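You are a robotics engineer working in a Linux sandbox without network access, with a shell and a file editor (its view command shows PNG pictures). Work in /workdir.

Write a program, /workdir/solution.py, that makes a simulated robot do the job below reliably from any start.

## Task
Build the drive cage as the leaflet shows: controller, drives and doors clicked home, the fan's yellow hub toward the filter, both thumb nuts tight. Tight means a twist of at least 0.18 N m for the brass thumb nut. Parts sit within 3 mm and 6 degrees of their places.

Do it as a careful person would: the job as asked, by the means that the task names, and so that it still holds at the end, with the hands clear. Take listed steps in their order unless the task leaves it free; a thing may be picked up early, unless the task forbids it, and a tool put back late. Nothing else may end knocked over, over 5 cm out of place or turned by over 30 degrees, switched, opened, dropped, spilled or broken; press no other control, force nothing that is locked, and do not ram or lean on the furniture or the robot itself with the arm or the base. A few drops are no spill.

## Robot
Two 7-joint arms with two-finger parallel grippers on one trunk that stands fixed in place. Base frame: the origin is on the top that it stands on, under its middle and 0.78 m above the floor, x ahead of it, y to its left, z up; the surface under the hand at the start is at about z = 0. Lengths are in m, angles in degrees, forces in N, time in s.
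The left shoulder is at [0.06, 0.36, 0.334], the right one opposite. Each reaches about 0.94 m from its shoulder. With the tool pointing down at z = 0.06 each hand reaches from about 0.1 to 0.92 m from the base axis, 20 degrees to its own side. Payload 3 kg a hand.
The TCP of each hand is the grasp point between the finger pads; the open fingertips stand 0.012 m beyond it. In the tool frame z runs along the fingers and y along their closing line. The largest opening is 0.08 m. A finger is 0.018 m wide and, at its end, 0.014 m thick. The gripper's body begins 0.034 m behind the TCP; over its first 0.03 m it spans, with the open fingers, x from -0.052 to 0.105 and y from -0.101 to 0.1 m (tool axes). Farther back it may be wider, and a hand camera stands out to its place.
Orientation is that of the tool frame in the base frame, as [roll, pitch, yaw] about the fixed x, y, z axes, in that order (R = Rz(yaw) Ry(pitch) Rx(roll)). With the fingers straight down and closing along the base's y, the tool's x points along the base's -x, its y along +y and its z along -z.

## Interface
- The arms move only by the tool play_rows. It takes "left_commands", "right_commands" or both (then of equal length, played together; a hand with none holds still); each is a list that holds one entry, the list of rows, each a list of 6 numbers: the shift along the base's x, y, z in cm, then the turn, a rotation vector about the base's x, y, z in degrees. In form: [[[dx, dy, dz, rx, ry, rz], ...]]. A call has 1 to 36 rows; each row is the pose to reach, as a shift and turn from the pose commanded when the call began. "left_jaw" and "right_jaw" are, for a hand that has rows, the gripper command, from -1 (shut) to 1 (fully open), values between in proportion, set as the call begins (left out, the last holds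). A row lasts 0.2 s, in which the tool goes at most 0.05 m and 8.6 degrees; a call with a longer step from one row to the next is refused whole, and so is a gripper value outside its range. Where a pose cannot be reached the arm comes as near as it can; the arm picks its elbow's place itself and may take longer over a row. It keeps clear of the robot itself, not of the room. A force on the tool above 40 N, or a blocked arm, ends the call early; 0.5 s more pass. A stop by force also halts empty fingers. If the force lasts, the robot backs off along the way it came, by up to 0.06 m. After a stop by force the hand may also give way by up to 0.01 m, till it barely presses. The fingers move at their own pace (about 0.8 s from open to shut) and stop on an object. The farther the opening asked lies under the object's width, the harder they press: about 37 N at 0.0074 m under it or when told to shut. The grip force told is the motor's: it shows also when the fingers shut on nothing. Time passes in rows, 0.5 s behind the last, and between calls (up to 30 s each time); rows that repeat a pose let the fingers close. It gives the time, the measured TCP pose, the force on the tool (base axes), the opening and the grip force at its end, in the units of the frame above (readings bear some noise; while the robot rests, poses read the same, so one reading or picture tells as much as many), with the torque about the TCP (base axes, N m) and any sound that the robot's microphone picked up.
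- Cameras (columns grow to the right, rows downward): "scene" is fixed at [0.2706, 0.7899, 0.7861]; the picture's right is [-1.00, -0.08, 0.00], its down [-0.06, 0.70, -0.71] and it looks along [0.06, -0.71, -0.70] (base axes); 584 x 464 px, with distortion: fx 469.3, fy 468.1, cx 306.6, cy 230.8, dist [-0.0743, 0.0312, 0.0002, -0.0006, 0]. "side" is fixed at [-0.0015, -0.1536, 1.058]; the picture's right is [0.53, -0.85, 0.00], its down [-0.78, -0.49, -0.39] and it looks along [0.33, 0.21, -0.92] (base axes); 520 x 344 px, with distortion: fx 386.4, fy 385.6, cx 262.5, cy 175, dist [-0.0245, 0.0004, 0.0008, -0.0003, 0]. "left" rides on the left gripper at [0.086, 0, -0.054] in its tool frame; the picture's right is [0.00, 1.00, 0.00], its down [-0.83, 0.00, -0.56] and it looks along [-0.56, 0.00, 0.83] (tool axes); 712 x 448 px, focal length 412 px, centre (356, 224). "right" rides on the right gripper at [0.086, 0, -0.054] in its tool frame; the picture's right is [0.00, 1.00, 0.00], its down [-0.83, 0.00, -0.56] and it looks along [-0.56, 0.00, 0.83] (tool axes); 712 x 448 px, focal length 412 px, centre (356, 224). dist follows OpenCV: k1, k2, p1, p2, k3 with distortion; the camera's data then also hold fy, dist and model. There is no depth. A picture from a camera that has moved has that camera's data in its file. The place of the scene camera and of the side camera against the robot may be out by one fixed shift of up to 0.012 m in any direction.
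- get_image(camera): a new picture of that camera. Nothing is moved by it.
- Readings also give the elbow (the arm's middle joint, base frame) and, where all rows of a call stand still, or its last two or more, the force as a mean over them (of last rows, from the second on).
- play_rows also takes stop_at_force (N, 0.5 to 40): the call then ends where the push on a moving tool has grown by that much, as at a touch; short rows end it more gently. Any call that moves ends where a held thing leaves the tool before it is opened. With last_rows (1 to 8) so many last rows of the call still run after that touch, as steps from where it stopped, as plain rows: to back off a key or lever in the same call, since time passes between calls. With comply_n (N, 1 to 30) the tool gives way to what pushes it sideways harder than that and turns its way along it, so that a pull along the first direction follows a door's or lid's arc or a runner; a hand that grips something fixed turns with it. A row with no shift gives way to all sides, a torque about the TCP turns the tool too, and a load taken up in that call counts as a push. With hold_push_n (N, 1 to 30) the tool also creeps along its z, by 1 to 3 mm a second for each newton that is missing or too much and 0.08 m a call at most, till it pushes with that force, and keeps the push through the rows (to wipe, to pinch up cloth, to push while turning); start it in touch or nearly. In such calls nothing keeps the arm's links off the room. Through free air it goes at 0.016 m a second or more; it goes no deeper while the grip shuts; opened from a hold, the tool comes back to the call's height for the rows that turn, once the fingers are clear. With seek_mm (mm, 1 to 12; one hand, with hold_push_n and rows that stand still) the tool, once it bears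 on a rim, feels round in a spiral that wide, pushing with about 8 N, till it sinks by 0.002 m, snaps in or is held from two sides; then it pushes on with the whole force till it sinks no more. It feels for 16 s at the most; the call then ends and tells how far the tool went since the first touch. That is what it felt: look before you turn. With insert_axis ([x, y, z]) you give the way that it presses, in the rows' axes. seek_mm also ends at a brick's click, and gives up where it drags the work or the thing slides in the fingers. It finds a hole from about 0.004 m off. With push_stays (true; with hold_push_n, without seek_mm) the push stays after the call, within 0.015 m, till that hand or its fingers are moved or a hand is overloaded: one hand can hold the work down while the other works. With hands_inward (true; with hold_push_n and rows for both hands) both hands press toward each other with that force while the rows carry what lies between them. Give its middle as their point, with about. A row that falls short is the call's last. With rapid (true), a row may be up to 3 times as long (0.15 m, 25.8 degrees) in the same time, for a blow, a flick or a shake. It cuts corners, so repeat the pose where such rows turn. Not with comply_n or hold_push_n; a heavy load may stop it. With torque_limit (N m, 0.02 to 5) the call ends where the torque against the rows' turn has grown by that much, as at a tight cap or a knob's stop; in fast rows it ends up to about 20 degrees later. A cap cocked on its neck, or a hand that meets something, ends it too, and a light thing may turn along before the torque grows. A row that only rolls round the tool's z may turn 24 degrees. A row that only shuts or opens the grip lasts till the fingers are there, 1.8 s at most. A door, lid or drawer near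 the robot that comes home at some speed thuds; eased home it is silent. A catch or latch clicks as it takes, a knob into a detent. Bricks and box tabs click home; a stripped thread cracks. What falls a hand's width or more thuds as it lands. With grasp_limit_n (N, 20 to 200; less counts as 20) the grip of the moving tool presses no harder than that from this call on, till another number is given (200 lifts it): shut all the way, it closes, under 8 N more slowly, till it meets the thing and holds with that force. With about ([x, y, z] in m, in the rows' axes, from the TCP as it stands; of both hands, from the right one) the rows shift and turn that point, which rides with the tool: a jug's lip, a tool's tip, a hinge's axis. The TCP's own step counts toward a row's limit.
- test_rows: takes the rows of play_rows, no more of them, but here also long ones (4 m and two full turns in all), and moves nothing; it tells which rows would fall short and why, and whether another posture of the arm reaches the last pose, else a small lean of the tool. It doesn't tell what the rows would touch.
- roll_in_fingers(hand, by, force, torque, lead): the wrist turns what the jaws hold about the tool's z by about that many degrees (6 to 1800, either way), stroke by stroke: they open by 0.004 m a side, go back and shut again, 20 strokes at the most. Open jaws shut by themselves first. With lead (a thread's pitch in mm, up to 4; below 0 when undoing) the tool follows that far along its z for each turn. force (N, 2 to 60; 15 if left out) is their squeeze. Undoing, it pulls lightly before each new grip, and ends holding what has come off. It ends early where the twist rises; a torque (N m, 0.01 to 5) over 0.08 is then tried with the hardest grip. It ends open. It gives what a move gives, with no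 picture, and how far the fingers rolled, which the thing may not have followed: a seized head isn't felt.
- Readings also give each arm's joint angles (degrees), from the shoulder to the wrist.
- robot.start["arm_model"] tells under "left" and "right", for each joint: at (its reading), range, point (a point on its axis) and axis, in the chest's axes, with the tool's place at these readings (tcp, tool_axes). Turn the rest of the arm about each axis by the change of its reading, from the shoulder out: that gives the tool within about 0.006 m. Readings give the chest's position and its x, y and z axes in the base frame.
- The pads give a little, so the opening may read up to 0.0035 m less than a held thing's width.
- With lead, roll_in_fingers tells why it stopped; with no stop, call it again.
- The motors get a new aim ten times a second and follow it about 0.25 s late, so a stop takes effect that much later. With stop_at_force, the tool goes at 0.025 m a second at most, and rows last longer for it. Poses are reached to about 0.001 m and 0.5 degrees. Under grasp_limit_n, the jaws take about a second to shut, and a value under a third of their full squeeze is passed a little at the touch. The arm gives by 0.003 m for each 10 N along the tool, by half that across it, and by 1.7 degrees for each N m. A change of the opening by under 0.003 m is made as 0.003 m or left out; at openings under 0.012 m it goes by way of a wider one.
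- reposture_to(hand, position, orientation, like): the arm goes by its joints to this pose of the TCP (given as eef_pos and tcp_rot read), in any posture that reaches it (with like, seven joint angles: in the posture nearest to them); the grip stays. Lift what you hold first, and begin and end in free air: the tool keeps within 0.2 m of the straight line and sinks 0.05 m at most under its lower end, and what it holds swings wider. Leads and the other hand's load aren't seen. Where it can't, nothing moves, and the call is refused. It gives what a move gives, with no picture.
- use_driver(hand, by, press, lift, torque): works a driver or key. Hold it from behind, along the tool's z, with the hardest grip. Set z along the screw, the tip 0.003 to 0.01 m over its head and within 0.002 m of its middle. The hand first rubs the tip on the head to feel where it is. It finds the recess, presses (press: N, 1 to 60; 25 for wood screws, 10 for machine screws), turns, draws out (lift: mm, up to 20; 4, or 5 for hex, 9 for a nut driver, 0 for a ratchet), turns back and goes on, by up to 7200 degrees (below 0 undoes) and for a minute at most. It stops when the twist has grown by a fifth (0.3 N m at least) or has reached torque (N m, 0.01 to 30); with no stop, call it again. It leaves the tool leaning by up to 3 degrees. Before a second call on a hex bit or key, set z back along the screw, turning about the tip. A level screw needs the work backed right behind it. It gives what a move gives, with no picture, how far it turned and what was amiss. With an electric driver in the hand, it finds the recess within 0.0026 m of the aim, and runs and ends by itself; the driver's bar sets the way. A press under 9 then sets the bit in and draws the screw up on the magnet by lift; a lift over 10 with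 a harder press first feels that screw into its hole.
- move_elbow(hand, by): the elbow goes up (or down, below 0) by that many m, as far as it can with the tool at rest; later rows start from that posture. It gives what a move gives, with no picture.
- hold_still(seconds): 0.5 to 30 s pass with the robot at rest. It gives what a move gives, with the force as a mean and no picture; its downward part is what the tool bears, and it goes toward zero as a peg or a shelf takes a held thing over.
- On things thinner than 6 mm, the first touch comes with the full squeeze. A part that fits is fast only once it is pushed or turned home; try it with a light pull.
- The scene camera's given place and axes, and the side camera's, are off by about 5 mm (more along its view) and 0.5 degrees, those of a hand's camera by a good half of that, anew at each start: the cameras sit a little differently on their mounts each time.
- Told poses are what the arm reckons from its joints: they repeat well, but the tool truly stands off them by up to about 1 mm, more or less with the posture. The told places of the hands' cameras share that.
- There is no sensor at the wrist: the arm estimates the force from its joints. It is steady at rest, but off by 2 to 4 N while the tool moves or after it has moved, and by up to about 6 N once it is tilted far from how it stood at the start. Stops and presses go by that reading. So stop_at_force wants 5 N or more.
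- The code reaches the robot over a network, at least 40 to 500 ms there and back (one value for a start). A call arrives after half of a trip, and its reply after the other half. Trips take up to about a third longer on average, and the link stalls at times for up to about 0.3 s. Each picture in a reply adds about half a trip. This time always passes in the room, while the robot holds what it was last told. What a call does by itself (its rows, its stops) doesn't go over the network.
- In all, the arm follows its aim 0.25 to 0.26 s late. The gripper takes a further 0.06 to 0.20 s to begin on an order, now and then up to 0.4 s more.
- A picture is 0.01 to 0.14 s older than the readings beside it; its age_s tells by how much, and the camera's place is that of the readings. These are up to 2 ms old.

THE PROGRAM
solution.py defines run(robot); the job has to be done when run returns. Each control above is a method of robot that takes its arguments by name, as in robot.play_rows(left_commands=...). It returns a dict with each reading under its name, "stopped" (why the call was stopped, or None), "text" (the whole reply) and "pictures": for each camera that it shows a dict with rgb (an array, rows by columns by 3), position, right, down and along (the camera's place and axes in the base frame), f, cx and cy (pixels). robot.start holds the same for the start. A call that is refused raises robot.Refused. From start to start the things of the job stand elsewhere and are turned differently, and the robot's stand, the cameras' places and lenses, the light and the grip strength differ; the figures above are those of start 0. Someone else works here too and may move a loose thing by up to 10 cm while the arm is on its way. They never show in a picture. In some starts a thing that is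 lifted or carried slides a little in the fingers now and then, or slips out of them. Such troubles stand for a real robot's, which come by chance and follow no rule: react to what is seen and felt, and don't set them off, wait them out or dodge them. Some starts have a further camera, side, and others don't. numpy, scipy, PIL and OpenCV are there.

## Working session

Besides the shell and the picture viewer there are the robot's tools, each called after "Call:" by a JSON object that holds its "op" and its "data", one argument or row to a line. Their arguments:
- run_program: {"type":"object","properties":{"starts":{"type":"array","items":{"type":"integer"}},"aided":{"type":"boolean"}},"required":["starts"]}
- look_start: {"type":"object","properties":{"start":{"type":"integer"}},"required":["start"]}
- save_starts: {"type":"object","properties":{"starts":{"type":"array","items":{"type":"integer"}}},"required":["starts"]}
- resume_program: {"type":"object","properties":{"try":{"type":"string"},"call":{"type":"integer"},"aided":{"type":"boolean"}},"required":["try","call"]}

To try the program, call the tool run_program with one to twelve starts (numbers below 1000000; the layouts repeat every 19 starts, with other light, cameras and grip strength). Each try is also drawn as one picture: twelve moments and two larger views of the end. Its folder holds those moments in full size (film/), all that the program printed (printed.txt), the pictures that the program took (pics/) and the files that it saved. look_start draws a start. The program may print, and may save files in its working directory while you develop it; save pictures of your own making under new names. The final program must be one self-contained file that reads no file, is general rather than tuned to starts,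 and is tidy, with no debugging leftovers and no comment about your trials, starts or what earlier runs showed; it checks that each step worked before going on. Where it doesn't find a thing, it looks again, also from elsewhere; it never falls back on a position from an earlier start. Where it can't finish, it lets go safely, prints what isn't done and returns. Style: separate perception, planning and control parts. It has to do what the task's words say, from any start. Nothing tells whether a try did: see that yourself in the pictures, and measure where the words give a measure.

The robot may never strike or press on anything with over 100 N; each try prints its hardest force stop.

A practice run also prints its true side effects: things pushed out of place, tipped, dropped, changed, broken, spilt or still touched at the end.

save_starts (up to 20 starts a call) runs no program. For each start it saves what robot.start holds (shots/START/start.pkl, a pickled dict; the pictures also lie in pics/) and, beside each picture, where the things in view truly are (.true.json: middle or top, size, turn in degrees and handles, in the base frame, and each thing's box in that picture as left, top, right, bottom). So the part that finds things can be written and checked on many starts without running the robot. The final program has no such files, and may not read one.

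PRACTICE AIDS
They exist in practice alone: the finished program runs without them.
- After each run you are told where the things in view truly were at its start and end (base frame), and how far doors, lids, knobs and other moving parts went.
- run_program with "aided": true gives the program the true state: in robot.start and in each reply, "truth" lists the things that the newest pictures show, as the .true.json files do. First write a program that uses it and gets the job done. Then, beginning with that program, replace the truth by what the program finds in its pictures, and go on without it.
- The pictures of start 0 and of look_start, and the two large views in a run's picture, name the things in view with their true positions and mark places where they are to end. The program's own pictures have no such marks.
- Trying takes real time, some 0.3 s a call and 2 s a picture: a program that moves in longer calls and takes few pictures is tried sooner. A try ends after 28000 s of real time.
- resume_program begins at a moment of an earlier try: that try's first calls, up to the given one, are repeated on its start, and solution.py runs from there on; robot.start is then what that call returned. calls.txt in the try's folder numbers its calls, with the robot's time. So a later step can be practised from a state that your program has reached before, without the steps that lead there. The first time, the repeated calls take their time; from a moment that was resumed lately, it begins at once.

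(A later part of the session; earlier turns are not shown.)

```bash
cd /workdir && cat src/d_search.py src/e_scene.py
```

```text
# --- Searching the table. Each colour of the shapes belongs to a tint that can be told apart in a picture.

TINTS = ("black", "dark", "green", "red", "gold", "white", "blue", "orange", "cream", "paper", "table")
TINT_OF = {"black": "black", "slate": "dark", "green": "green", "red": "red", "yellow": "gold",
           "brass": "gold", "white": "white", "blue": "blue", "orange": "orange", "tan": "cream", "paper": "paper"}


def ramp(values, low, high):
    return np.clip((values - low) / (high - low), 0, 1)


def tint_maps(rgb):
    """For each pixel and tint, how well they agree: 0 to 255."""
    hue, saturation, value = cv2.split(cv2.cvtColor(np.maximum(rgb, 1), cv2.COLOR_RGB2HSV))

    def band(centre, half, least_saturation, least_value):
        return (ramp(np.abs((hue - centre + 180) % 360 - 180), half + 6, half) * ramp(value, least_value - 12, least_value)
                * ramp(saturation, 0.6 * least_saturation, least_saturation))

    maps = {"green": band(132, 24, 0.4, 48), "red": band(0, 9, 0.42, 45), "gold": band(48, 12, 0.42, 55),
            "blue": band(216, 9, 0.52, 60), "orange": band(21, 8, 0.55, 70),
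            "white": ramp(value, 125, 160) * ramp(saturation, 0.35, 0.22),
            "cream": np.maximum(band(32, 18, 0.1, 80), ramp(value, 145, 170)) * ramp(saturation, 0.45, 0.35),
            "table": ramp(saturation, 0.16, 0.08) * ramp(value, 45, 65)}
    dull = 1 - np.max([maps[t] for t in ("green", "red", "gold", "blue")], 0)
    maps["black"], maps["dark"] = dull * ramp(value, 72, 52), dull * ramp(value, 90, 70)
    maps["paper"] = ndimage.grey_closing(ndimage.grey_opening(maps["cream"], 3), 61)  # the drawings are filled in
    return np.stack([(255 * maps[t]).astype(np.uint8) for t in TINTS], -1)


class Scan:
    """A sight in the base frame prepared for searching: its tints, and how far it sees past known things.
    What is dark beyond the table's extent is the floor."""

    def __init__(self, sight, extent):
        self.sight, picture = sight, sight.picture
        self.to_camera = inverse(sight.camera)
        self.maps = tint_maps(picture.rgb)
        rays = picture.rays(np.stack(np.meshgrid(*map(np.arange, picture.size)), -1)[::4, ::4]) @ sight.camera[:3, :3].T
        ground = sight.camera[:2, 3] + rays[..., :2] * sight.camera[2, 3] / np.maximum(-rays[..., 2:], 1e-3)
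        on_table = np.all(np.abs(ground - np.mean(extent, 1)) < np.ptp(extent, axis=1) / 2 + 0.01, -1).astype(np.uint8)
        for tint in ("black", "dark"):
            self.maps[..., TINTS.index(tint)] *= cv2.resize(on_table, picture.size, interpolation=cv2.INTER_NEAREST)
        hidden = np.zeros(picture.rgb.shape[:2], np.uint8)
        for corners in picture.robot:
            local = carry(self.to_camera, corners)
            if local[:, 2].min() > 0.005:
                cv2.fillConvexPoly(hidden, cv2.convexHull(picture.project(local).astype(np.int32)), 1)
        self.reach = np.where(cv2.dilate(hidden, np.ones((11, 11), np.uint8)) > 0, 0, 9).astype(np.float16)

    def explain(self, shape, pose):
        """Takes a known body into account: nothing is looked for in it or behind it."""
        picture = self.sight.picture
        corners = picture.project(carry(self.to_camera @ pose, shape.corners))
        low, high = (np.clip(c, 0, picture.size).astype(int) for c in (corners.min(0) - 4, corners.max(0) + 4))
        if (high - low).min() < 4:
            return
        pixels = np.stack(np.meshgrid(np.arange(low[0], high[0], 2), np.arange(low[1], high[1], 2)), -1)
        depth = self.sight.render([(shape, pose)], pixels.reshape(-1, 2))[0].reshape(pixels.shape[:2])
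        depth = cv2.erode(np.minimum(depth - 8 * MM, 9).astype(np.float32), np.ones((3, 3), np.uint8))
        patch = self.reach[low[1]:high[1], low[0]:high[0]]
        patch[:] = np.minimum(patch, depth.repeat(2, 0).repeat(2, 1)[:patch.shape[0], :patch.shape[1]])

    def tint(self, at, index):
        """How well the pixels at some rows and columns agree with a tint: 0 to 1."""
        return self.maps[(*at, index)] / 255

    def read(self, points):
        """The rows and columns of points in the picture, and whether it shows them."""
        picture, local = self.sight.picture, carry(self.to_camera, points)
        pixels = picture.project(local)
        column, row = np.moveaxis(np.rint(np.clip(pixels, 0, picture.size - 1)).astype(int), -1, 0)
        seen = picture.shows(pixels) & (local[..., 2] > 0.03) & (np.linalg.norm(local, axis=-1) < self.reach[row, column])
        return (row, column), seen


class Stance:
    """One way in which a part can rest, with sample points of how it then looks from each direction.
    Its pose is given by x, y, the height of what it stands on, and its heading."""

    STEP, SIDE, SAMPLES = 0.22, 9, 30

    def __init__(self, kind, rotation, mark_mm, mark_tint, yaws=360):
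        self.kind, self.shape, self.yaws = kind, SHAPES[kind], yaws
        heights = carry(rotation, self.shape.corners)[:, 2]
        self.pose, self.top = shift(z=-heights.min()) @ rotation, np.ptp(heights)
        self.tilt = tilt_of(rotation)
        self.steady = self.tilt > 0 or kind in ("fan", "bar", "nut")  # the others topple easily when upright
        self.mark, self.mark_tint = carry(self.pose, np.array(mark_mm) * MM), TINTS.index(mark_tint)
        self.solid_tints = np.array([TINTS.index(TINT_OF[s.colour]) if s.colour in TINT_OF else -1
                                     for s in self.shape.solids] + [-1])
        self.groups = [t for t in np.unique(self.solid_tints) if t >= 0] + [-1]  # the last group lies outside
        count = (self.SIDE ** 2, len(self.groups) * self.SAMPLES)
        self.points, self.tints, self.weights = np.zeros(count + (3,)), np.zeros(count, int), np.zeros(count)
        self.ready = np.zeros(count[0], bool)

    def placed(self, x, y, z, yaw):
        return shift(x, y, z) @ turn("z", yaw) @ self.pose

    def sample(self, key):
        """Samples each tint of the part, and the surroundings, as they show from one direction."""
        flat = (np.array(divmod(key, self.SIDE)) - self.SIDE // 2) * self.STEP
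        toward = unit(np.r_[flat, np.sqrt(max(0.1, 1 - flat @ flat))])
        centre, corners = carry(self.pose, self.shape.centre), carry(self.pose, self.shape.corners)
        u = unit(np.cross([0, 1, 0], toward))
        v, pitch = np.cross(toward, u), max(0.8 * MM, self.shape.radius / 70)
        a, b = np.meshgrid(*[np.arange(w.min() - 7 * pitch, w.max() + 7 * pitch, pitch)
                             for w in ((corners - centre) @ u, (corners - centre) @ v)])
        eye = centre + toward
        rays = unit(centre + a[..., None] * u + b[..., None] * v - eye)
        depth, which, normal = self.shape.cast(carry(inverse(self.pose), eye), rays.reshape(-1, 3) @ self.pose[:3, :3])
        depth, which, upward = (w.reshape(a.shape) for w in (depth, which, normal @ self.pose[2, :3]))
        away, nearest = ndimage.distance_transform_edt(which < 0, return_indices=True)
        points, tints = eye + rays * depth[tuple(nearest)][..., None], self.solid_tints[which[tuple(nearest)]]
        exposed = np.exp((points[..., 2] - self.top) / (0.03 if self.top < 0.2 else 1.0))  # low points may be hidden
        exposed *= np.where(which < 0, 1, 0.1 + 0.9 * np.clip(upward, 0, 1))  # and sides lie in the shade
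        for g, tint in enumerate(self.groups):
            inside = (which >= 0) & (tints == tint)
            where = inside if tint >= 0 else (away > 2) & (away < 6) & (tints >= 0)
            area = np.cumsum(exposed[where]) * pitch ** 2
            if len(area):
                picks = np.searchsorted(area, (np.arange(self.SAMPLES) * 0.618 + 0.3) % 1 * area[-1])
                part = slice(g * self.SAMPLES, (g + 1) * self.SAMPLES)
                self.points[key, part], self.tints[key, part] = points[where][picks], tints[where][picks]
                self.weights[key, part] = min(1.0, area[-1] / (60 * MM ** 2))
        self.ready[key] = True

    def scores(self, places, scans):
        """How well the scans bear out the part at each place (rows of x, y, z, yaw): 0 to 1."""
        spin = np.exp(1j * np.radians(places[:, 3]))
        shape = (len(places), len(self.groups))
        agreed, weighed, framed = np.zeros(shape), np.zeros(shape), np.zeros(shape)
        for scan in scans:
            middle = places[:, :3] + [0, 0, self.top / 2]
            near = np.flatnonzero(scan.sight.picture.shows(scan.sight.picture.project(carry(scan.to_camera, middle)),
                                                           -self.shape.radius * 1200))
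            toward = unit(scan.sight.camera[:3, 3] - middle[near])
            flat = (toward[:, 0] + 1j * toward[:, 1]) / spin[near] / self.STEP
            row, column = (np.clip(np.rint(w) + self.SIDE // 2, 0, self.SIDE - 1).astype(int) for w in (flat.real, flat.imag))
            keys = row * self.SIDE + column
            for key in np.unique(keys[~self.ready[keys]]):
                self.sample(key)
            points = self.points[keys]
            turned = (points[..., 0] + 1j * points[..., 1]) * spin[near, None]
            at, seen = scan.read(np.stack([turned.real, turned.imag, points[..., 2]], -1) + places[near, None, :3])
            values, table = scan.tint(at, self.tints[keys]), scan.tint(at, TINTS.index("table"))
            values[:, -self.SAMPLES:] = ((1 - values) * (0.4 + 0.6 * table))[:, -self.SAMPLES:]
            seen &= (scan.reach[at] > 8) | (self.tints[keys] != TINTS.index("dark"))  # that may be what lies behind
            weights = (seen * self.weights[keys]).reshape(len(near), len(self.groups), self.SAMPLES)
            agreed[near] += (values.reshape(weights.shape) * weights).mean(2)
            weighed[near] += weights.mean(2)
            framed[near] += ((seen | (scan.reach[at] > 0) & (scan.reach[at] < 8)) * self.weights[keys]).reshape(weights.shape).mean(2)
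        counts, open_share = np.minimum(1, weighed / 0.25), weighed.sum(1) / np.maximum(framed.sum(1), 1e-3)
        needed = [self.groups.index(self.mark_tint), -1]
        counts[:, needed], weighed[:, needed] = 1.5, np.maximum(weighed[:, needed], 0.5)
        fits = np.log(0.05 + 0.95 * agreed / np.maximum(weighed, 1e-3))
        plainly_seen = np.sqrt(np.minimum(1, 2 * open_share)) if TINTS[self.mark_tint] == "dark" else 1
        return np.exp((counts * fits).sum(1) / counts.sum(1)) * plainly_seen

    def seeds(self, scans, region, base, occupied):
        """Free points in the region (x and y ranges) where the scans show the part's mark at its height."""
        spacing = 0.004 if self.shape.radius < 0.2 else 0.02
        x, y = np.meshgrid(*[np.arange(low, high, spacing) for low, high in region])
        points = np.stack([x, y, np.full(x.shape, self.mark[2] + base)], -1)
        share, views = np.zeros(x.shape), np.zeros(x.shape)
        for scan in scans:
            at, seen = scan.read(points)
            seen &= (scan.reach[at] > 8) | (TINTS[self.mark_tint] != "dark")
            share, views = share + seen * scan.tint(at, self.mark_tint), views + seen
        share = cv2.GaussianBlur(share / np.maximum(views, 1), (0, 0), 0.7)
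        merit = share - 0.9 * cv2.GaussianBlur(share, (0, 0), 6)
        ridges = merit >= np.minimum(ndimage.maximum_filter(merit, (1, 3)), ndimage.maximum_filter(merit, (3, 1)))
        points = points[ridges & (share > 0.2)][np.argsort(-merit[ridges & (share > 0.2)])[:3000]]
        return points[Boxes.dots(points).clearances(occupied, far=0.002) > -2 * MM][:500]

    def search(self, scans, region, base, occupied, count):
        """The best places in the region, each as (score, pose)."""
        marks = self.seeds(scans, region, base, occupied)
        yaws = np.arange(0, self.yaws, 12.0 if self.shape.radius < 0.1 else 5.0)
        back = np.exp(1j * np.radians(yaws)) * (self.mark[0] + 1j * self.mark[1])
        places = np.stack(np.broadcast_arrays(marks[:, :1] - back.real, marks[:, 1:2] - back.imag, base, yaws), -1)
        places = places.reshape(-1, 4)
        scores = np.concatenate([self.scores(places[i:i + 1500], scans) for i in range(0, len(places), 1500)] or [[]])
        likely = np.argsort(-scores)[:2000]
        if len(likely):
            gaps = HULLS[self.kind].at([self.placed(*place) for place in places[likely]]).clearances(occupied, far=0.0)
            places, scores = places[likely], scores[likely] * (gaps.reshape(len(likely), -1).min(1) > -6 * MM)
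        found, random = [], np.random.default_rng(0)
        while len(found) < count and scores.max(initial=0) > 0.2:
            best = places[scores.argmax()]
            scores[(np.linalg.norm(places[:, :2] - best[:2], axis=1) < 0.012 + self.shape.radius / 10)
                   & (np.abs((places[:, 3] - best[3] + self.yaws / 2) % self.yaws - self.yaws / 2) < 40)] = 0
            size, stride = 1.0, max(3 * MM, self.shape.radius / 15)
            while size > 0.15:
                trials = best + size * random.normal(size=(50, 4)) * [stride, stride, 2 * MM * (self.top < 0.04), 4]
                trials[0], trials[:, 2] = best, np.clip(trials[:, 2], 0, 0.02)
                merits = self.scores(trials, scans)
                best, size = trials[merits.argmax()], size * (1.0 if merits.max() > merits[0] + 0.01 else 0.6)
            found.append((merits.max(), self.placed(*best)))
        return found


def lying(kind, mark_mm, mark_tint, tilts, yaws=360):
    return [Stance(kind, turn("y", tilt), mark_mm, mark_tint, yaws) for tilt in tilts]


STANCES = {
    "cage": lying("cage", (-76, -33, 127), "red", (0,)),
    "leaflet": lying("leaflet", (180, -80, 25), "paper", (0,)),
    "controller": lying("controller", (-3.2, 27, 50), "red", (0, 90, -90)),
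    "drive": lying("drive", (0, -22, 49), "green", (0, 90, -90)),
    "fan": lying("fan", (0, 0, 33), "dark", (0, 90, -90)),
    "filter": lying("filter", (0, -17, 61), "white", (0, 90, -90)),
    "door": lying("door", (0, -18, 8), "blue", (90, -90, 35, -35, 115, -115, 0)),
    "bar": lying("bar", (0, 0, 4), "orange", (0,), yaws=180),
    "nut": lying("nut", (8, 0, 5), "gold", (0,), yaws=12),
}


# --- What is known of the table.

def hull_boxes(kind):
    """The room that a thing takes up."""
    if kind == "cage":
        walls = [wall for s in (-1, 1) for wall in ((pm(106), (30.8 * s, 40.2 * s), (0, RIM)),
                                                    ((93 * s, 106 * s), pm(40), (0, RIM)))]
        return Boxes.spanning((pm(106), pm(40.2), (0, 100)), (pm(124), pm(52), (0, 13)), *walls, *[
            span for x, y in STUDS for span in (((x - 6.5, x + 6.5), (y - 9, y + 9), (RIM, POST_TOP)),
                                                ((x - 3, x + 3), (y - 3, y + 3), (RIM, STUD_TOP)))])
    if kind == "leaflet":
        return (Boxes.spanning((pm(212), (-30, 4), (0, 303))).at(shift(y=-0.093) @ turn("x", -28.4) @ turn("z", 180))
                + Boxes.spanning((pm(212), (-40, 100), (0, 90)), (pm(212), (20, 100), (90, 200))))
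    return Boxes.around(SHAPES[kind])


HULLS = {kind: hull_boxes(kind) for kind in SHAPES}
MAST = Boxes.spanning((pm(52), pm(52), (0, 52)), ((-85, 80), pm(28), (48, 95)), (pm(25), pm(25), (95, 900)))


LEAST_MERIT = 0.16


class Thing:
    """Something on the table. `place` is set once it sits in the cage."""

    def __init__(self, kind, pose, merit=1.0):
        self.kind, self.shape, self.pose, self.merit, self.place = kind, SHAPES[kind], pose, merit, None
        self.facing_known = self.tight = False
        self.tries, self.doubts = [], 0  # the grasps that failed on it, and the troubles since it was picked

    def boxes(self):
        return HULLS[self.kind].at(self.pose)


def refine(kind, pose, sights, radii=(6, 3, 2)):
    """Fits the pose of something that rests on the table."""
    if kind in ("cage", "leaflet") or kind.endswith("rest"):
        return fit_pose(SHAPES[kind], pose, sights, (15, 15, 0.3, 0.1, 0.1, 5), radii=(3 * radii[0], 2 * radii[0]) + radii
                        if kind != "cage" else radii)
    lean = 2.5 if kind in ("door", "nut") else 1
    return fit_pose(SHAPES[kind], pose, sights, (6, 6, 3, lean, lean, 6), radii=radii)


def table_extent(scans, middle, limits):
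    """The x and y ranges of the table around a point of it: as far as the scans show its grey."""
    axes = [np.arange(low, high, 0.005) for low, high in limits]
    x, y = np.meshgrid(*axes, indexing="ij")
    grey, gold, known = np.zeros(x.shape), np.zeros(x.shape), np.zeros(x.shape, bool)
    for scan in scans:
        at, seen = scan.read(np.stack([x, y, np.zeros(x.shape)], -1))
        grey = np.maximum(grey, seen * scan.tint(at, TINTS.index("table")))
        gold, known = np.maximum(gold, seen * scan.tint(at, TINTS.index("gold"))), known | seen
    extent = []
    for axis, band in ((0, np.abs(y - middle[1]) < 0.4), (1, np.abs(x - middle[0]) < 0.25)):
        count = (known & band).sum(1 - axis)
        fence = (axis == 1) & ((gold * band).sum(1 - axis) > 0.18 * count)
        off = (count > 20) & (((grey * band).sum(1 - axis) < 0.35 * count) | fence)
        edges, (low, high) = axes[axis][off], limits[axis]
        extent.append((edges[edges < middle[axis] - 0.2].max(initial=low) + 0.025,
                       edges[edges > middle[axis] + 0.2].min(initial=high) - 0.025))
    return extent


def sights_of(point, scans):
    """The sights of the few nearest scans that show a point."""
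    showing = [scan.sight for scan in scans if scan.sight.picture.shows(
        scan.sight.picture.project(carry(scan.to_camera, point)), -20)]
    return sorted(showing, key=lambda sight: np.linalg.norm(sight.camera[:3, 3] - point))[:6] or [scans[0].sight]


def find(kind, scans, region, occupied, count=1):
    """The best matches for a kind of thing in a region, each as (merit, pose). None lies in `occupied` room."""
    base, shape, candidates = 0.0 if kind in ("cage", "leaflet") else 0.008, SHAPES[kind], []
    more = {"fan": 20, "filter": 8}.get(kind, 3)  # these have no telling colour
    for index, stance in enumerate(STANCES[kind]):
        usual = index == 0 or kind == "door"
        candidates += [(score * (1.0 if usual else 0.85), pose)
                       for score, pose in stance.search(scans, region, base, occupied, count + (more if usual else 1))
                       if HULLS[kind].at(pose).clearance(occupied) > -5 * MM]
    fitted, found = [], []
    for score, pose in sorted(candidates, key=lambda c: -c[0])[:4 + more + 5 * count]:
        sights = sights_of(carry(pose, shape.centre), scans)
        fit = refine(kind, pose, sights)
        if 0.3 < fit.support < 0.7 and shape.radius < 0.1:
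            fit = max([fit] + [refine(kind, swivelled(pose, yaw), sights) for yaw in (-8, 8)], key=lambda f: f.support)
        fitted.append((score * fit.support * fit.count / (fit.count + 0.12 * len(shape.points)), fit.pose))
    for merit, pose in sorted(fitted, key=lambda c: -c[0]):
        if len(found) < count and merit > LEAST_MERIT and HULLS[kind].at(pose).clearance(occupied) > -3 * MM:
            found.append((merit, pose))
            occupied = occupied + HULLS[kind].grown(6 if kind == "drive" else 0).at(pose)
    return found


def turned_round(thing):
    """The pose in which a plate has the same outline but faces the other way."""
    return thing.pose @ shift(x=2 * thing.shape.solids[0].centre[0]) @ turn("z", 180)


def colour_evidence(shape, pose, rival, sights):
    """How many pixels speak for a pose by their hue, and how many for its rival."""
    def chroma(rgb):
        level = rgb.mean(1, keepdims=True)
        return (rgb - level) / (level + 8)

    votes = []
    for sight in sights:
        picture = sight.picture
        corners = picture.project(carry(inverse(sight.camera) @ pose, shape.corners))
        low, high = (np.clip(c, 0, picture.size).astype(int) for c in (corners.min(0), corners.max(0)))
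        pixels = np.stack(np.meshgrid(np.arange(low[0], high[0], 2), np.arange(low[1], high[1], 2)), -1).reshape(-1, 2)
        (_, body, _, ours), (_, rival_body, _, theirs) = (sight.render([(shape, p)] + sight.others, pixels)
                                                          for p in (pose, rival))
        ours, theirs, seen = chroma(ours), chroma(theirs), chroma(picture.rgb[pixels[:, 1], pixels[:, 0]])
        telling = (body == 0) & (rival_body == 0) & (np.linalg.norm(ours - theirs, axis=1) > 0.4)
        votes += list(np.sum((seen - 0.4 * (ours + theirs)) * (ours - theirs), 1)[telling] > 0)
    return sum(votes), len(votes) - sum(votes)


class Scene:
    """The things on the table, as far as they have been seen."""

    def __init__(self):
        self.things, self.lost = [], []
        self.extent = ((-0.05, 0.85), (-0.72, 0.75))
        self.surveyed = False

    def of_kind(self, kind):
        return [thing for thing in self.things if thing.kind == kind]

    @property
    def cage(self):
        return self.of_kind("cage")[0]

    def parts(self):
        return [thing for thing in self.things if thing.kind not in ("cage", "leaflet") and not thing.kind.endswith("rest")]

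    def occupant(self, place):
        return next((thing for thing in self.things if thing.place is place), None)

    def lose(self, thing):
        self.things.remove(thing)
        self.lost.append(thing)

    def solid_room(self, without=()):
        """The room that no other part can be in."""
        return sum((t.boxes() for t in self.things if t not in without and not t.kind.endswith("rest")), MAST.grown(-10))

    def boxes(self, without=()):
        """All that an arm must keep clear of. What lies beyond the table's edges is unknown, and so is the
        table itself before it has been surveyed."""
        (_, far), (right, left) = np.array(self.extent) / MM
        right = min(right - 150, -560) if self.surveyed else -560
        room = Boxes.spanning((pm(2000), pm(2000), (-200, -0.6 if self.surveyed else 170)),
                              (pm(2000), (right - 500, right), pm(2000)), (pm(2000), (left + 150, 2000), (0, 200)),
                              ((far + 60, 2000), pm(2000), (0, 500)), ((-2000, -300), pm(2000), pm(2000)))
        if not self.of_kind("leaflet"):
            room = room + Boxes.spanning(((520, 1000), pm(2000), (0, 270)))
        return sum((thing.boxes() for thing in self.things if thing not in without), room + MAST)
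```

```bash
cd /workdir && cat src/e_view.py src/f_kinematics.py src/g_clearance.py src/h_grasps.py
```

```text
class Vision:
    """Keeps the scene up to date from pictures."""

    def __init__(self, scene):
        self.scene = scene
        self.mounts, self.told, self.greys, self.fingers = {}, {}, {}, {}

    def sight(self, picture, without=()):
        bodies = [(thing.shape, thing.pose) for thing in self.scene.things if thing not in without]
        return Sight(picture, picture.tool @ self.mounts[picture.hand], bodies + picture.hands)

    def scans(self, pictures, without=()):
        scans = [Scan(self.sight(picture, without), self.scene.extent) for picture in pictures]
        for thing in self.scene.things:
            if thing not in without:
                self.explain(scans, thing)
        return scans

    @staticmethod
    def explain(scans, thing):
        if not thing.kind.endswith("rest"):
            for scan in scans:
                scan.explain(thing.shape, thing.pose)

    def learn_camera(self, hand, told, pictures):
        """Takes a camera's colour cast from raw pictures of the table, and its place on the hand from the fingers,
        which alone stay sharp in the mean of the pictures."""
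        self.greys[hand] = np.median([table_colour(picture.rgb) for picture in pictures], axis=0)
        for picture in pictures:
            picture.balance(self.greys[hand])
        self.told[hand], self.fingers[hand] = told, copy.copy(pictures[0])
        self.fingers[hand].rgb = np.mean([picture.rgb for picture in pictures], axis=0)
        self.mounts[hand] = fit_mount(told, told, self.fingers[hand], radii=(26, 18, 10, 6, 3, 2))[0]

    def calibrate(self, pictures):
        """Refines the cameras' places and the cage's from pictures of the cage from different sides."""
        cage, poses = self.scene.cage, []
        for hand in self.mounts:
            sights = [self.sight(picture, [cage]) for picture in pictures if picture.hand == hand]
            self.mounts[hand], pose = fit_mount(self.mounts[hand], self.told[hand], self.fingers[hand], sights, cage.pose,
                                                (6, 4, 3, 2, 2))
            log("mount", hand, inverse(self.told[hand]) @ self.mounts[hand], "cage", pose)  #D
            poses.append(pose)
        cage.pose = blend(*poses, [0.5])[0]

    def discover(self, scans, kind, count, region=None):
        """Adds up to `count` things of a kind to the scene; returns them."""
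        found = []
        while len(found) < count:
            matches = find(kind, scans, region or self.scene.extent, self.scene.solid_room(), count - len(found))
            for merit, pose in matches:
                if merit > 0.7 * matches[0][0]:
                    found.append(Thing(kind, pose, merit))
                    if kind in ("controller", "fan"):
                        self.faces_right_way(found[-1], [scan.sight.picture for scan in scans])
                    self.scene.things.append(found[-1])
                    self.explain(scans, found[-1])
                    for scan in scans:
                        scan.sight.others.append((found[-1].shape, found[-1].pose))
            if not matches:
                break
        return found

    def polish(self, thing, pictures):
        """Fits a thing again once its neighbours are known; its merit becomes how well the pictures bear it out."""
        fit = refine(thing.kind, thing.pose, [self.sight(picture, [thing]) for picture in pictures], (4, 2, 2))
        thing.pose, thing.merit = fit.pose, fit.support * min(1.0, fit.count / (0.4 * len(thing.shape.points)))

    def find_rests(self, pictures):
        """Adds the rests that the parts stand on."""
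        for kind, (name, (x, y)) in RESTS.items():
            if self.of_use(kind) and not self.scene.of_kind(name):
                pose, sights = self.scene.of_kind(kind)[0].pose, [self.sight(picture) for picture in pictures]
                fit = max((refine(name, shift(*pose[:2, 3]) @ turn("z", heading(pose) + flip) @ shift(x * MM, y * MM), sights)
                           for flip in (0, 180)), key=lambda f: f.support)
                if fit.support > 0.4:
                    self.scene.things.append(Thing(name, fit.pose, fit.support))

    def of_use(self, kind):
        return any(thing.place is None for thing in self.scene.of_kind(kind))

    def track(self, thing, pictures):
        """Fits a loose thing anew in close pictures. Returns whether it is still there."""
        sights = [self.sight(picture, [thing]) for picture in pictures]
        fit = refine(thing.kind, thing.pose, sights, (8, 4, 3, 2))
        for dx, dy, yaw in ((0, 0, 0), (4, 0, 0), (-4, 0, 0), (0, 4, 0), (0, -4, 0), (0, 0, 8), (0, 0, -8)):
            if fit.support < 0.7:
                other = refine(thing.kind, shift(dx * MM, dy * MM) @ swivelled(thing.pose, yaw), sights, (14, 8, 4, 3, 2))
                fit = other if other.support > fit.support + 0.08 else fit
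        fit = self.seated(thing.kind, fit, sights)
        log("track", thing.kind, fit.support, fit.count, inverse(thing.pose) @ fit.pose)  #D
        if fit.support < 0.55 or fit.count < 25:
            return False
        thing.pose = fit.pose
        return True

    @staticmethod
    def seated(kind, fit, sights):
        """The fit with the part in exactly one of its stances on the table or a rest, if it nearly is."""
        for stance, base in itertools.product(STANCES[kind], (0.0, 0.008, 0.015)):
            level = fit.pose @ inverse(stance.pose)
            if level[2, 2] > np.cos(np.radians(5)) and abs(fit.pose[2, 3] - stance.pose[2, 3] - base) < 2.5 * MM:
                pose = stance.placed(*fit.pose[:2, 3], base, heading(level))
                exact = fit_pose(SHAPES[kind], pose, sights, (4, 4, 0.15, 0.4, 0.4, 4), (4, 2, 2))
                if exact.support > fit.support - 0.08:
                    return exact
        return fit

    def faces_right_way(self, thing, pictures):
        """Settles which way a plate faces. Returns False where the pictures don't tell."""
        rival = turned_round(thing)
        pro, contra = colour_evidence(thing.shape, thing.pose, rival, [self.sight(p, [thing]) for p in pictures])
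        log("facing", thing.kind, pro, contra)  #D
        if max(pro, contra) < 25 + 2.5 * min(pro, contra):
            return False
        if contra > pro:
            thing.pose = rival
        return True

    def anchored(self, picture, without=()):
        """A sight whose camera pose is corrected by where the cage shows in it."""
        cage = self.scene.cage
        fit = fit_pose(CAGE, cage.pose, [self.sight(picture, [cage])], (0.6, 0.6, 0.6, 0.12, 0.12, 0.12), (4, 2))
        sight = self.sight(picture, without)
        if fit.count > 40:
            sight.camera = cage.pose @ inverse(fit.pose) @ sight.camera
        log(" anchor", picture.hand, fit.support, fit.count, inverse(cage.pose) @ fit.pose)  #D
        return sight

    def rise_in_place(self, thing, pictures):
        """How far over its seat the pictures show a part in its place; None if they don't show it there."""
        sights, best = [self.anchored(picture, [thing]) for picture in pictures], None
        for rise in np.arange(0, thing.place.entry + 0.004, 0.006):
            fit = fit_pose(thing.shape, shift(z=rise) @ thing.pose, sights, (1, 1, 4, 1, 1.5, 1), (8, 4, 2))
            if fit.count > 40 and fit.support > (best.support + 0.03 if best else 0.62):
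                best = fit
                if fit.support > 0.8:
                    break
        log(" check", best and (best.support, best.count), best and inverse(thing.pose) @ best.pose)  #D
        return best and best.pose[2, 3] - thing.pose[2, 3]

    @staticmethod
    def held_pose(thing, tool, sights):
        """The fit of a held part, which may have slid or turned between the pads."""
        slack, axes = (5, 0.7, 5, 0.8, 8, 0.8), tool[:3, :3]
        fit = fit_pose(thing.shape, thing.pose, sights, slack, (10, 5, 3, 2), axes)
        for dx, dz, angle in itertools.product((0, -8, 8), (0, 8, 16), (0, -12, 12)):
            if fit.support > 0.75:
                break
            guess = tool @ shift(dx * MM, 0, dz * MM) @ turn("y", angle) @ inverse(tool) @ thing.pose
            other = fit_pose(thing.shape, guess, sights, slack, (20, 10, 5, 3, 2), axes)
            if other.support > fit.support + 0.05 and other.count > 0.5 * fit.count:
                fit = other
        return fit


# ======================================================================================
# Planning
# ======================================================================================

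DOWN = frame((0, 0, 0), np.diag([-1.0, 1.0, -1.0]))  # the tool pointing down, its camera toward the robot


class Linkage:
    """The kinematics of one arm. Joint angles are in degrees, and all methods take many postures at once."""

    def __init__(self, model, chest):
        self.zero, self.range = np.array(model["at"], float), np.array(model["range"], float)
        self.points = carry(chest, model["point"])
        self.axes = unit(model["axis"]) @ chest[:3, :3].T
        self.tool = chest @ frame(model["tcp"], Rotation.from_matrix(np.array(model["tool_axes"]).T).as_matrix())
        self.cross = np.cross(np.eye(3)[None], self.axes[:, None])
        self.shoulder = self.points[0]

    def links(self, q):
        """How each link has moved from where it is in the model: rotations and shifts."""
        angles = np.radians(np.atleast_2d(q) - self.zero)[..., None, None]
        turns = np.eye(3) + np.sin(angles) * self.cross + (1 - np.cos(angles)) * (self.cross @ self.cross)
        shifts = self.points - np.einsum("njab,jb->nja", turns, self.points)
        for j in range(1, 7):
            shifts[:, j] = shifts[:, j - 1] + np.einsum("nab,nb->na", turns[:, j - 1], shifts[:, j])
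            turns[:, j] = turns[:, j - 1] @ turns[:, j]
        return turns, shifts

    def state(self, q):
        """Tool poses, and the points and directions of the joints' axes."""
        turns, shifts = self.links(q)
        tools = np.tile(np.eye(4), (len(turns), 1, 1))
        tools[:, :3, :3] = turns[:, 6] @ self.tool[:3, :3]
        tools[:, :3, 3] = turns[:, 6] @ self.tool[:3, 3] + shifts[:, 6]
        return tools, np.einsum("njab,jb->nja", turns, self.points) + shifts, np.einsum("njab,jb->nja", turns, self.axes)

    def follow(self, q, poses):
        """The paths that the arm takes along tool poses from each first posture, by least change. Those on which
        it falls short or comes near a limit are left out."""
        paths = np.atleast_2d(q)[:, None].astype(float)
        for goal in poses:
            q = paths[:, -1]
            for _ in range(5):
                tools, points, axes = self.state(q)
                turns = np.cross(tools[:, :3, :3], goal[:3, :3], axisa=1, axisb=0).sum(1) / 2
                errors = np.c_[goal[:3, 3] - tools[:, :3, 3], turns][..., None]
                if np.abs(errors).max(initial=0) < 5e-4:
                    break
                rates = np.concatenate([np.cross(axes, tools[:, None, :3, 3] - points), axes], 2)
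                q = q + np.degrees(rates @ np.linalg.solve(rates.transpose(0, 2, 1) @ rates + 1e-5 * np.eye(6), errors))[..., 0]
            good = (np.abs(errors).max((1, 2)) < 2e-3) & (self.leeway(q) > 3) & (np.abs(q - paths[:, -1]).max(1) < 35)
            paths = np.concatenate([paths, q[:, None]], 1)[good]
        return paths

    def postures(self, goal):
        """All postures for a tool pose, found for a row of angles of the last joint; the easiest first."""
        shoulder, elbow, wrist = self.points[0], self.points[3], self.points[4]
        last = np.radians(np.arange(self.range[6, 0] + 6, self.range[6, 1] - 5, 4.0) - self.zero[6])
        moved = goal @ inverse(self.tool)
        undo = self.spin(6, -last)
        sixth = moved[:3, :3] @ undo
        centre = carry(moved, self.points[6] + undo @ (wrist - self.points[6]))
        upper, fore = (v - self.axes[3] * (v @ self.axes[3]) for v in (shoulder - elbow, wrist - elbow))
        cosine = (upper @ upper + fore @ fore - np.sum((centre - shoulder) ** 2, 1)) / (
            2 * np.linalg.norm(upper) * np.linalg.norm(fore))
        folded = self.angle_about(3, fore, upper)
        bend = folded - np.sign(folded) * np.arccos(np.clip(cosine, -1, 1))
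        seen_from_wrist = np.einsum("nba,nb->na", sixth, shoulder - centre)
        seen_from_forearm = elbow - wrist + self.spin(3, -bend) @ (shoulder - elbow)
        found = []
        for wrist_side, shoulder_side in itertools.product((-1, 1), repeat=2):
            q5, q6, wrist_fits = self.two_turns(4, 5, seen_from_wrist, seen_from_forearm, wrist_side)
            third = sixth @ self.spin(5, -q6) @ self.spin(4, -q5) @ self.spin(3, -bend)
            q1, q2, _ = self.two_turns(0, 1, np.tile(self.axes[2], (len(last), 1)), third @ self.axes[2], shoulder_side)
            rest = self.spin(1, -q2) @ self.spin(0, -q1) @ third
            q3 = self.angle_about(2, self.axes[3], rest @ self.axes[3])
            q = self.zero + np.degrees(np.c_[q1, q2, q3, bend, q5, q6, last])
            q = (q - self.range.mean(1) + 180) % 360 - 180 + self.range.mean(1)
            found.append(q[wrist_fits & (np.abs(cosine) < 1) & (self.leeway(q) > 4)])
        found = np.vstack(found)
        return found[np.argsort(self.strain(found))] if len(found) else found

    def spin(self, joint, angles):
        angles, cross = angles[:, None, None], self.cross[joint]
        return np.eye(3) + np.sin(angles) * cross + (1 - np.cos(angles)) * (cross @ cross)

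    def angle_about(self, joint, a, b):
        axis = self.axes[joint]
        return np.arctan2(np.cross(a, b) @ axis, np.sum(a * b, -1) - (a @ axis) * (b @ axis))

    def two_turns(self, outer, inner, a, b, side):
        """The angles of two joints at right angles that turn the vectors a into b."""
        u, v = self.axes[outer], self.axes[inner]
        rest = np.sum(a * a, 1) - (b @ u) ** 2 - (a @ v) ** 2
        between = np.outer(b @ u, u) + np.outer(a @ v, v) + side * np.outer(np.sqrt(np.abs(rest)), np.cross(u, v))
        return self.angle_about(outer, between, b), self.angle_about(inner, a, between), rest > 0

    def strain(self, q):
        """How awkward postures are: a swung-out elbow, a twisted wrist, joints near their limits."""
        axes = self.state(q)[2]
        near = np.maximum(0, 1 - np.minimum(q - self.range[:, 0], self.range[:, 1] - q) / [30, 30, 30, 12, 30, 25, 30])
        return 1.5 * np.abs(axes[:, 3, 2]) + np.abs(q[:, 2]) / 200 + np.abs(q[:, 4]) / 300 + 2 * np.sum(near ** 2, 1)

    def leeway(self, q):
        """Degrees from the nearest joint limit."""
        return np.minimum(q - self.range[:, 0], self.range[:, 1] - q).min(-1)


PALM = Boxes.spanning((pm(22), pm(103), (-62, -34)), (pm(31), pm(103), (-100, -62)), (pm(30), pm(92), (-152, -100)),
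                      ((-52, -20), pm(19), (-88, -46)), ((71, 113), pm(15), (-88, -45)), ((20, 75), pm(11), (-95, -56)),
                      (pm(45), pm(45), (-160, -98))).grown(3)


def finger_boxes(opening):
    face = opening / MM / 2
    return Boxes.spanning(*[(pm(width), (s * (face + inner), s * (face + outer)), span) for s in (-1, 1)
                            for width, inner, outer, span in ((9.2, 0, 14, (-6.5, 12.2)), (10, 2, 17, (-11, -6.5)),
                                                              (10.5, 2, 21.5, (-17, -11)), (10.5, 2, 26, (-36, -17)))])


def hand_boxes(opening):
    return PALM + finger_boxes(opening)


ROLLING = Boxes.spanning((pm(110), pm(110), (-100, -34)))  # the room that the hand sweeps as it rolls
PALM_SHAPE = Shape([Solid(corners / MM, "finger", plain=True) for corners in PALM.grown(-2).corners()])


class ArmBody:
    """The links of an arm as boxes, each with its margin."""

    def __init__(self, linkage):
        self.linkage = linkage
        points, axes = linkage.points, linkage.axes
        upward = axes[2] * np.sign(axes[2] @ (points[3] - points[0]))
        forward = axes[4] * np.sign(axes[4] @ (points[4] - points[3]))

        along = linkage.tool[:3, 2]
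        knuckle = points[6] + along * ((points[4] - points[6]) @ along)

        def link(index, origin, y, z, rounding, *spans):
            pose = frame(origin, np.c_[np.cross(y, z), y, z])
            return index, Boxes.spanning(*spans, rounding=rounding).grown(8).at(pose)

        self.links = [
            link(0, points[0], axes[1], np.array([0, 0, 1.0]), 35, (pm(56), pm(130), pm(56)), (pm(56), pm(105), (-140, 0))),
            link(2, points[0], axes[3], upward, 45, (pm(56), pm(56), (100, 330))),
            link(2, points[3], axes[3], upward, 35, (pm(56), pm(112), pm(56))),
            link(4, points[4], axes[5], forward, 45, (pm(56), pm(56), (-410, -150))),
            link(4, points[4], axes[5], forward, 25, (pm(46), (-10, 130), (-220, 48))),
            link(5, points[4], axes[5], along, 15, (pm(46), pm(52), pm(48))),
            link(5, knuckle, axes[5], along, 25, (pm(45), pm(45), (-84, 70)))]
        x, y = points[0, :2] / MM
        self.base = (Boxes.spanning(((x - 160, x + 75), (y - 97, y + 97), (-30, 65)), rounding=20)
                     + Boxes.spanning(((x - 130, x + 62), (y - 62, y + 62), (0, 160)),
                                      ((x - 60, x + 60), (y - 60, y + 60), (0, 395)), rounding=50)).grown(3)

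    def placed(self, q, which):
        turns, shifts = self.linkage.links(q)
        poses = np.tile(np.eye(4), turns.shape[:2] + (1, 1))
        poses[..., :3, :3], poses[..., :3, 3] = turns, shifts
        return [boxes.at(poses[:, index]) for index, boxes in self.links[which]]

    def boxes(self, q, which=slice(None)):
        return sum(self.placed(q, which), NO_BOXES)

    def gaps(self, paths, room, far):
        """For each posture of some paths, the gap between the links beyond the shoulder and the room."""
        return np.min([boxes.clearances(room, far) for boxes in self.placed(paths.reshape(-1, 7), slice(1, None))],
                      axis=0).reshape(paths.shape[:2])


# --- Grasps.

class Grasp:
    """How the tool holds a part: its pose in the part's frame, the width between the pads, and the opening
    that the fingers come with. Of the grasps in one family only the best that fits is tried."""

    def __init__(self, hold, width, opening, cost=0.0, family=None, skew=None):
        self.hold, self.width, self.opening, self.cost, self.family = hold, width, opening, cost, family
        self.rough, self.skew = skew is not None, skew or 0.0  # the closing fingers swivel the part by `skew`

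    def fits(self, gap):
        """Whether the fingers read as if they held the part this way."""
        if self.rough:
            return 0.0015 < gap < self.opening - 0.003
        return max(0.0015, self.width - 0.0038) < gap < self.width + 0.002

    def released(self):
        """The opening at which the fingers have let go."""
        return self.opening if self.rough else float(np.clip(self.width + RELEASE, LEAST_OPENING, 0.08))


RELEASE, LEAST_OPENING = 0.007, 0.0125
PAD = np.array(list(itertools.product(np.linspace(-8, 8, 7), [0], np.linspace(-6, 10.5, 12)))) * MM


def pinches(kind, across, faces, patch, points, leans, spares=(12, 8), cost=0.0):
    """Grasps that close along the part's "x" or "y" on two faces. `patch` is their extent in the other two
    axes, where the TCP lies at one of `points`; all in mm. The tool leans about the closing line."""
    axis, width, grasps = "xy".index(across), np.ptp(faces) * MM, []
    upright = turn("z", 90 - 90 * axis) @ DOWN
    for (u, v), lean, flip in itertools.product(points, leans, (0, 180)):
        hold = shift(*np.insert([u, v], axis, np.mean(faces)) * MM) @ turn(across, lean) @ upright @ turn("z", flip)
        pad = np.delete(carry(hold, PAD), axis, 1) / MM
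        touching = np.all((pad >= np.min(patch, 1)) & (pad <= np.max(patch, 1)), 1).mean()
        if touching >= 0.14:
            grasps += [Grasp(hold, width, min(0.08, width + spare * MM),
                             cost + (1 - touching) + abs(u - points[0][0]) / 100 + 0.15 * rank,
                             (across, faces, lean, flip, round(u / 20))) for rank, spare in enumerate(spares)]
    return [g for g, room in zip(grasps, hand_room(grasps, np.eye(4), HULLS[kind])) if room > 0.8 * MM]


def hand_room(grasps, pose, room):
    """For each grasp of a part at `pose`, the gap between the open hand and the room."""
    gaps, openings = np.zeros(len(grasps)), np.round([g.opening for g in grasps], 4)
    for opening in np.unique(openings):
        same = np.flatnonzero(openings == opening)
        tools = pose @ np.array([grasps[i].hold for i in same])
        gaps[same] = hand_boxes(opening).at(tools).clearances(room, far=0.004).reshape(len(same), -1).min(1)
    return gaps


def grid(us, vs):
    return list(itertools.product(us, vs))


@functools.cache
def grasps_of(kind):
    """Plates are taken by their faces, or by their edges where they lie flat; doors by the ends of their grip."""
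    upright, steep = (0, 12, -12, 24, -24, 34, -34, 44, -44), (0, 66, -66, 75, -75)
    if kind == "controller":
        return (pinches(kind, "x", (-4, 4), (pm(19.5), (3, 52.5)), grid((0, 7, -7), (46, 49, 52)), upright, (10, 8))
                + pinches(kind, "y", pm(35), ((-8, 4), pm(55)), grid(range(-10, 9), (46,)), steep, (10,), 0.6))
    if kind == "drive":
        return (pinches(kind, "x", pm(3.5), (pm(35), pm(50)), grid((0, 12, -12, 24, -24), (43, 47)), upright)
                + pinches(kind, "y", pm(35), (pm(3.5), pm(50)), grid(range(-12, 13), (43,)), steep, (10,), 0.6))
    if kind == "fan":
        return (pinches(kind, "x", pm(7.5), (pm(35), pm(35)), grid((0, 12, -12), (30,)), upright)
                + pinches(kind, "y", pm(35), (pm(7.5), pm(35)), grid(range(-10, 11, 2), (29,)), steep, (10,), 0.6))
    if kind == "filter":
        return (pinches(kind, "x", pm(2.5), ((-29, -5), (40, 64.5)), grid((-17,), (58, 61)), upright)
                + pinches(kind, "y", pm(34), (pm(3.5), (-64, 46)), grid(range(-12, 13), (38,)), steep, (12,), 0.6))
    if kind == "door":
        return pinches(kind, "y", (-34.3, -2.3), (pm(4), (-0.9, 14.4)), grid([0, *range(-12, 13)], range(7, 19)),
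                       (0, 15, -15, 70, -70, 80, -80, 100, -100, 115, -115), (10, 6))
    if kind == "bar":
        return pinches(kind, "y", pm(9), (pm(110), pm(4)), grid((0, 38, -38, 44, -44), (4, 9.5)), (0,), (10, 7))
    return [Grasp(turn("z", yaw) @ g.hold, g.width, g.opening, g.cost, yaw) for yaw in range(0, 360, 30)
            for g in pinches(kind, "y", pm(12.8), (pm(9), (-2.5, 6.5)), [(0, 7.5), (0, 10)], (0,))[::2]]


@functools.cache
def skin_of(kind):
    """Points all over a part's surface."""
    shape, random, points = SHAPES[kind], np.random.default_rng(0), [SHAPES[kind].points]
    for eye in itertools.product((-1, 1), repeat=3):
        aims = random.uniform(shape.corners.min(0), shape.corners.max(0), (1500, 3))
        depth = shape.cast(np.array(eye, float), unit(aims - eye))[0]
        points.append((eye + unit(aims - eye) * depth[:, None])[np.isfinite(depth)])
    return np.vstack(points)


def rough_grasps(thing):
    """Grasps from above on whatever edges a part offers as it lies: good enough to move it to a better spot."""
    skin, middle = carry(thing.pose, skin_of(thing.kind)), carry(thing.pose, thing.shape.centre)
    long = thing.pose[:2, np.argmax(np.ptp(thing.shape.corners, axis=0) * np.linalg.norm(thing.pose[:2, :3], axis=0))]
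    turns = range(0, 360, 30 if thing.kind == "nut" else 90)
    lowest, highest, grasps = skin[:, 2].min(), skin[:, 2].max(), []
    for yaw, lean, along, depth in itertools.product(turns, (0, 20, -20, 34, -34, 46, -46),
                                                     (0, 0.25, -0.25, 0.5, -0.5, 0.7, -0.7), (8, 2, -3, -7)):
        tool = shift(*middle[:2], highest - depth * MM) @ turn("z", yaw + np.degrees(np.arctan2(long[1], long[0])))
        tool = tool @ shift(x=along * thing.shape.radius) @ turn("y", lean) @ DOWN
        local = carry(inverse(tool), skin)
        between = local[np.all((local[:, ::2] >= PAD.min(0)[::2]) & (local[:, ::2] <= PAD.max(0)[::2]), 1)]
        if len(between) < 15 or not 3 * MM < np.ptp(between[:, 1]) < 0.072:
            continue
        low, high = between[:, 1].min(), between[:, 1].max()
        first, second = (between[np.abs(between[:, 1] - face) < 0.6 * MM][:, ::2] for face in (low, high))
        askew = np.linalg.norm(first[:, None] - second, axis=2).min() / (high - low)
        cost = 2 + askew + abs(along) / 2 + (tool[2, 3] - lowest) * 10 + np.abs(np.r_[first, second][:, 0].mean()) * 50
        for skew, spare in grid((0, 12, -12, 28, -28), (14, 9)):
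            slant = abs(np.tan(np.radians(skew)))
            opening = (high - low) * np.hypot(1, slant) + (spare + 18 * slant) * MM
            if askew < 0.45 and slant * (high - low) < 0.011 and opening < 0.084:
                hold = inverse(thing.pose) @ swivelled(tool @ shift(y=(low + high) / 2), skew)
                grasps.append(Grasp(hold, high - low, min(0.08, round(opening, 3)), cost + slant + 2 / spare,
                                    ("rough", yaw, lean, skew), skew))
    return [g for g, room in zip(grasps, hand_room(grasps, np.eye(4), HULLS[thing.kind])) if room > -MM]
```

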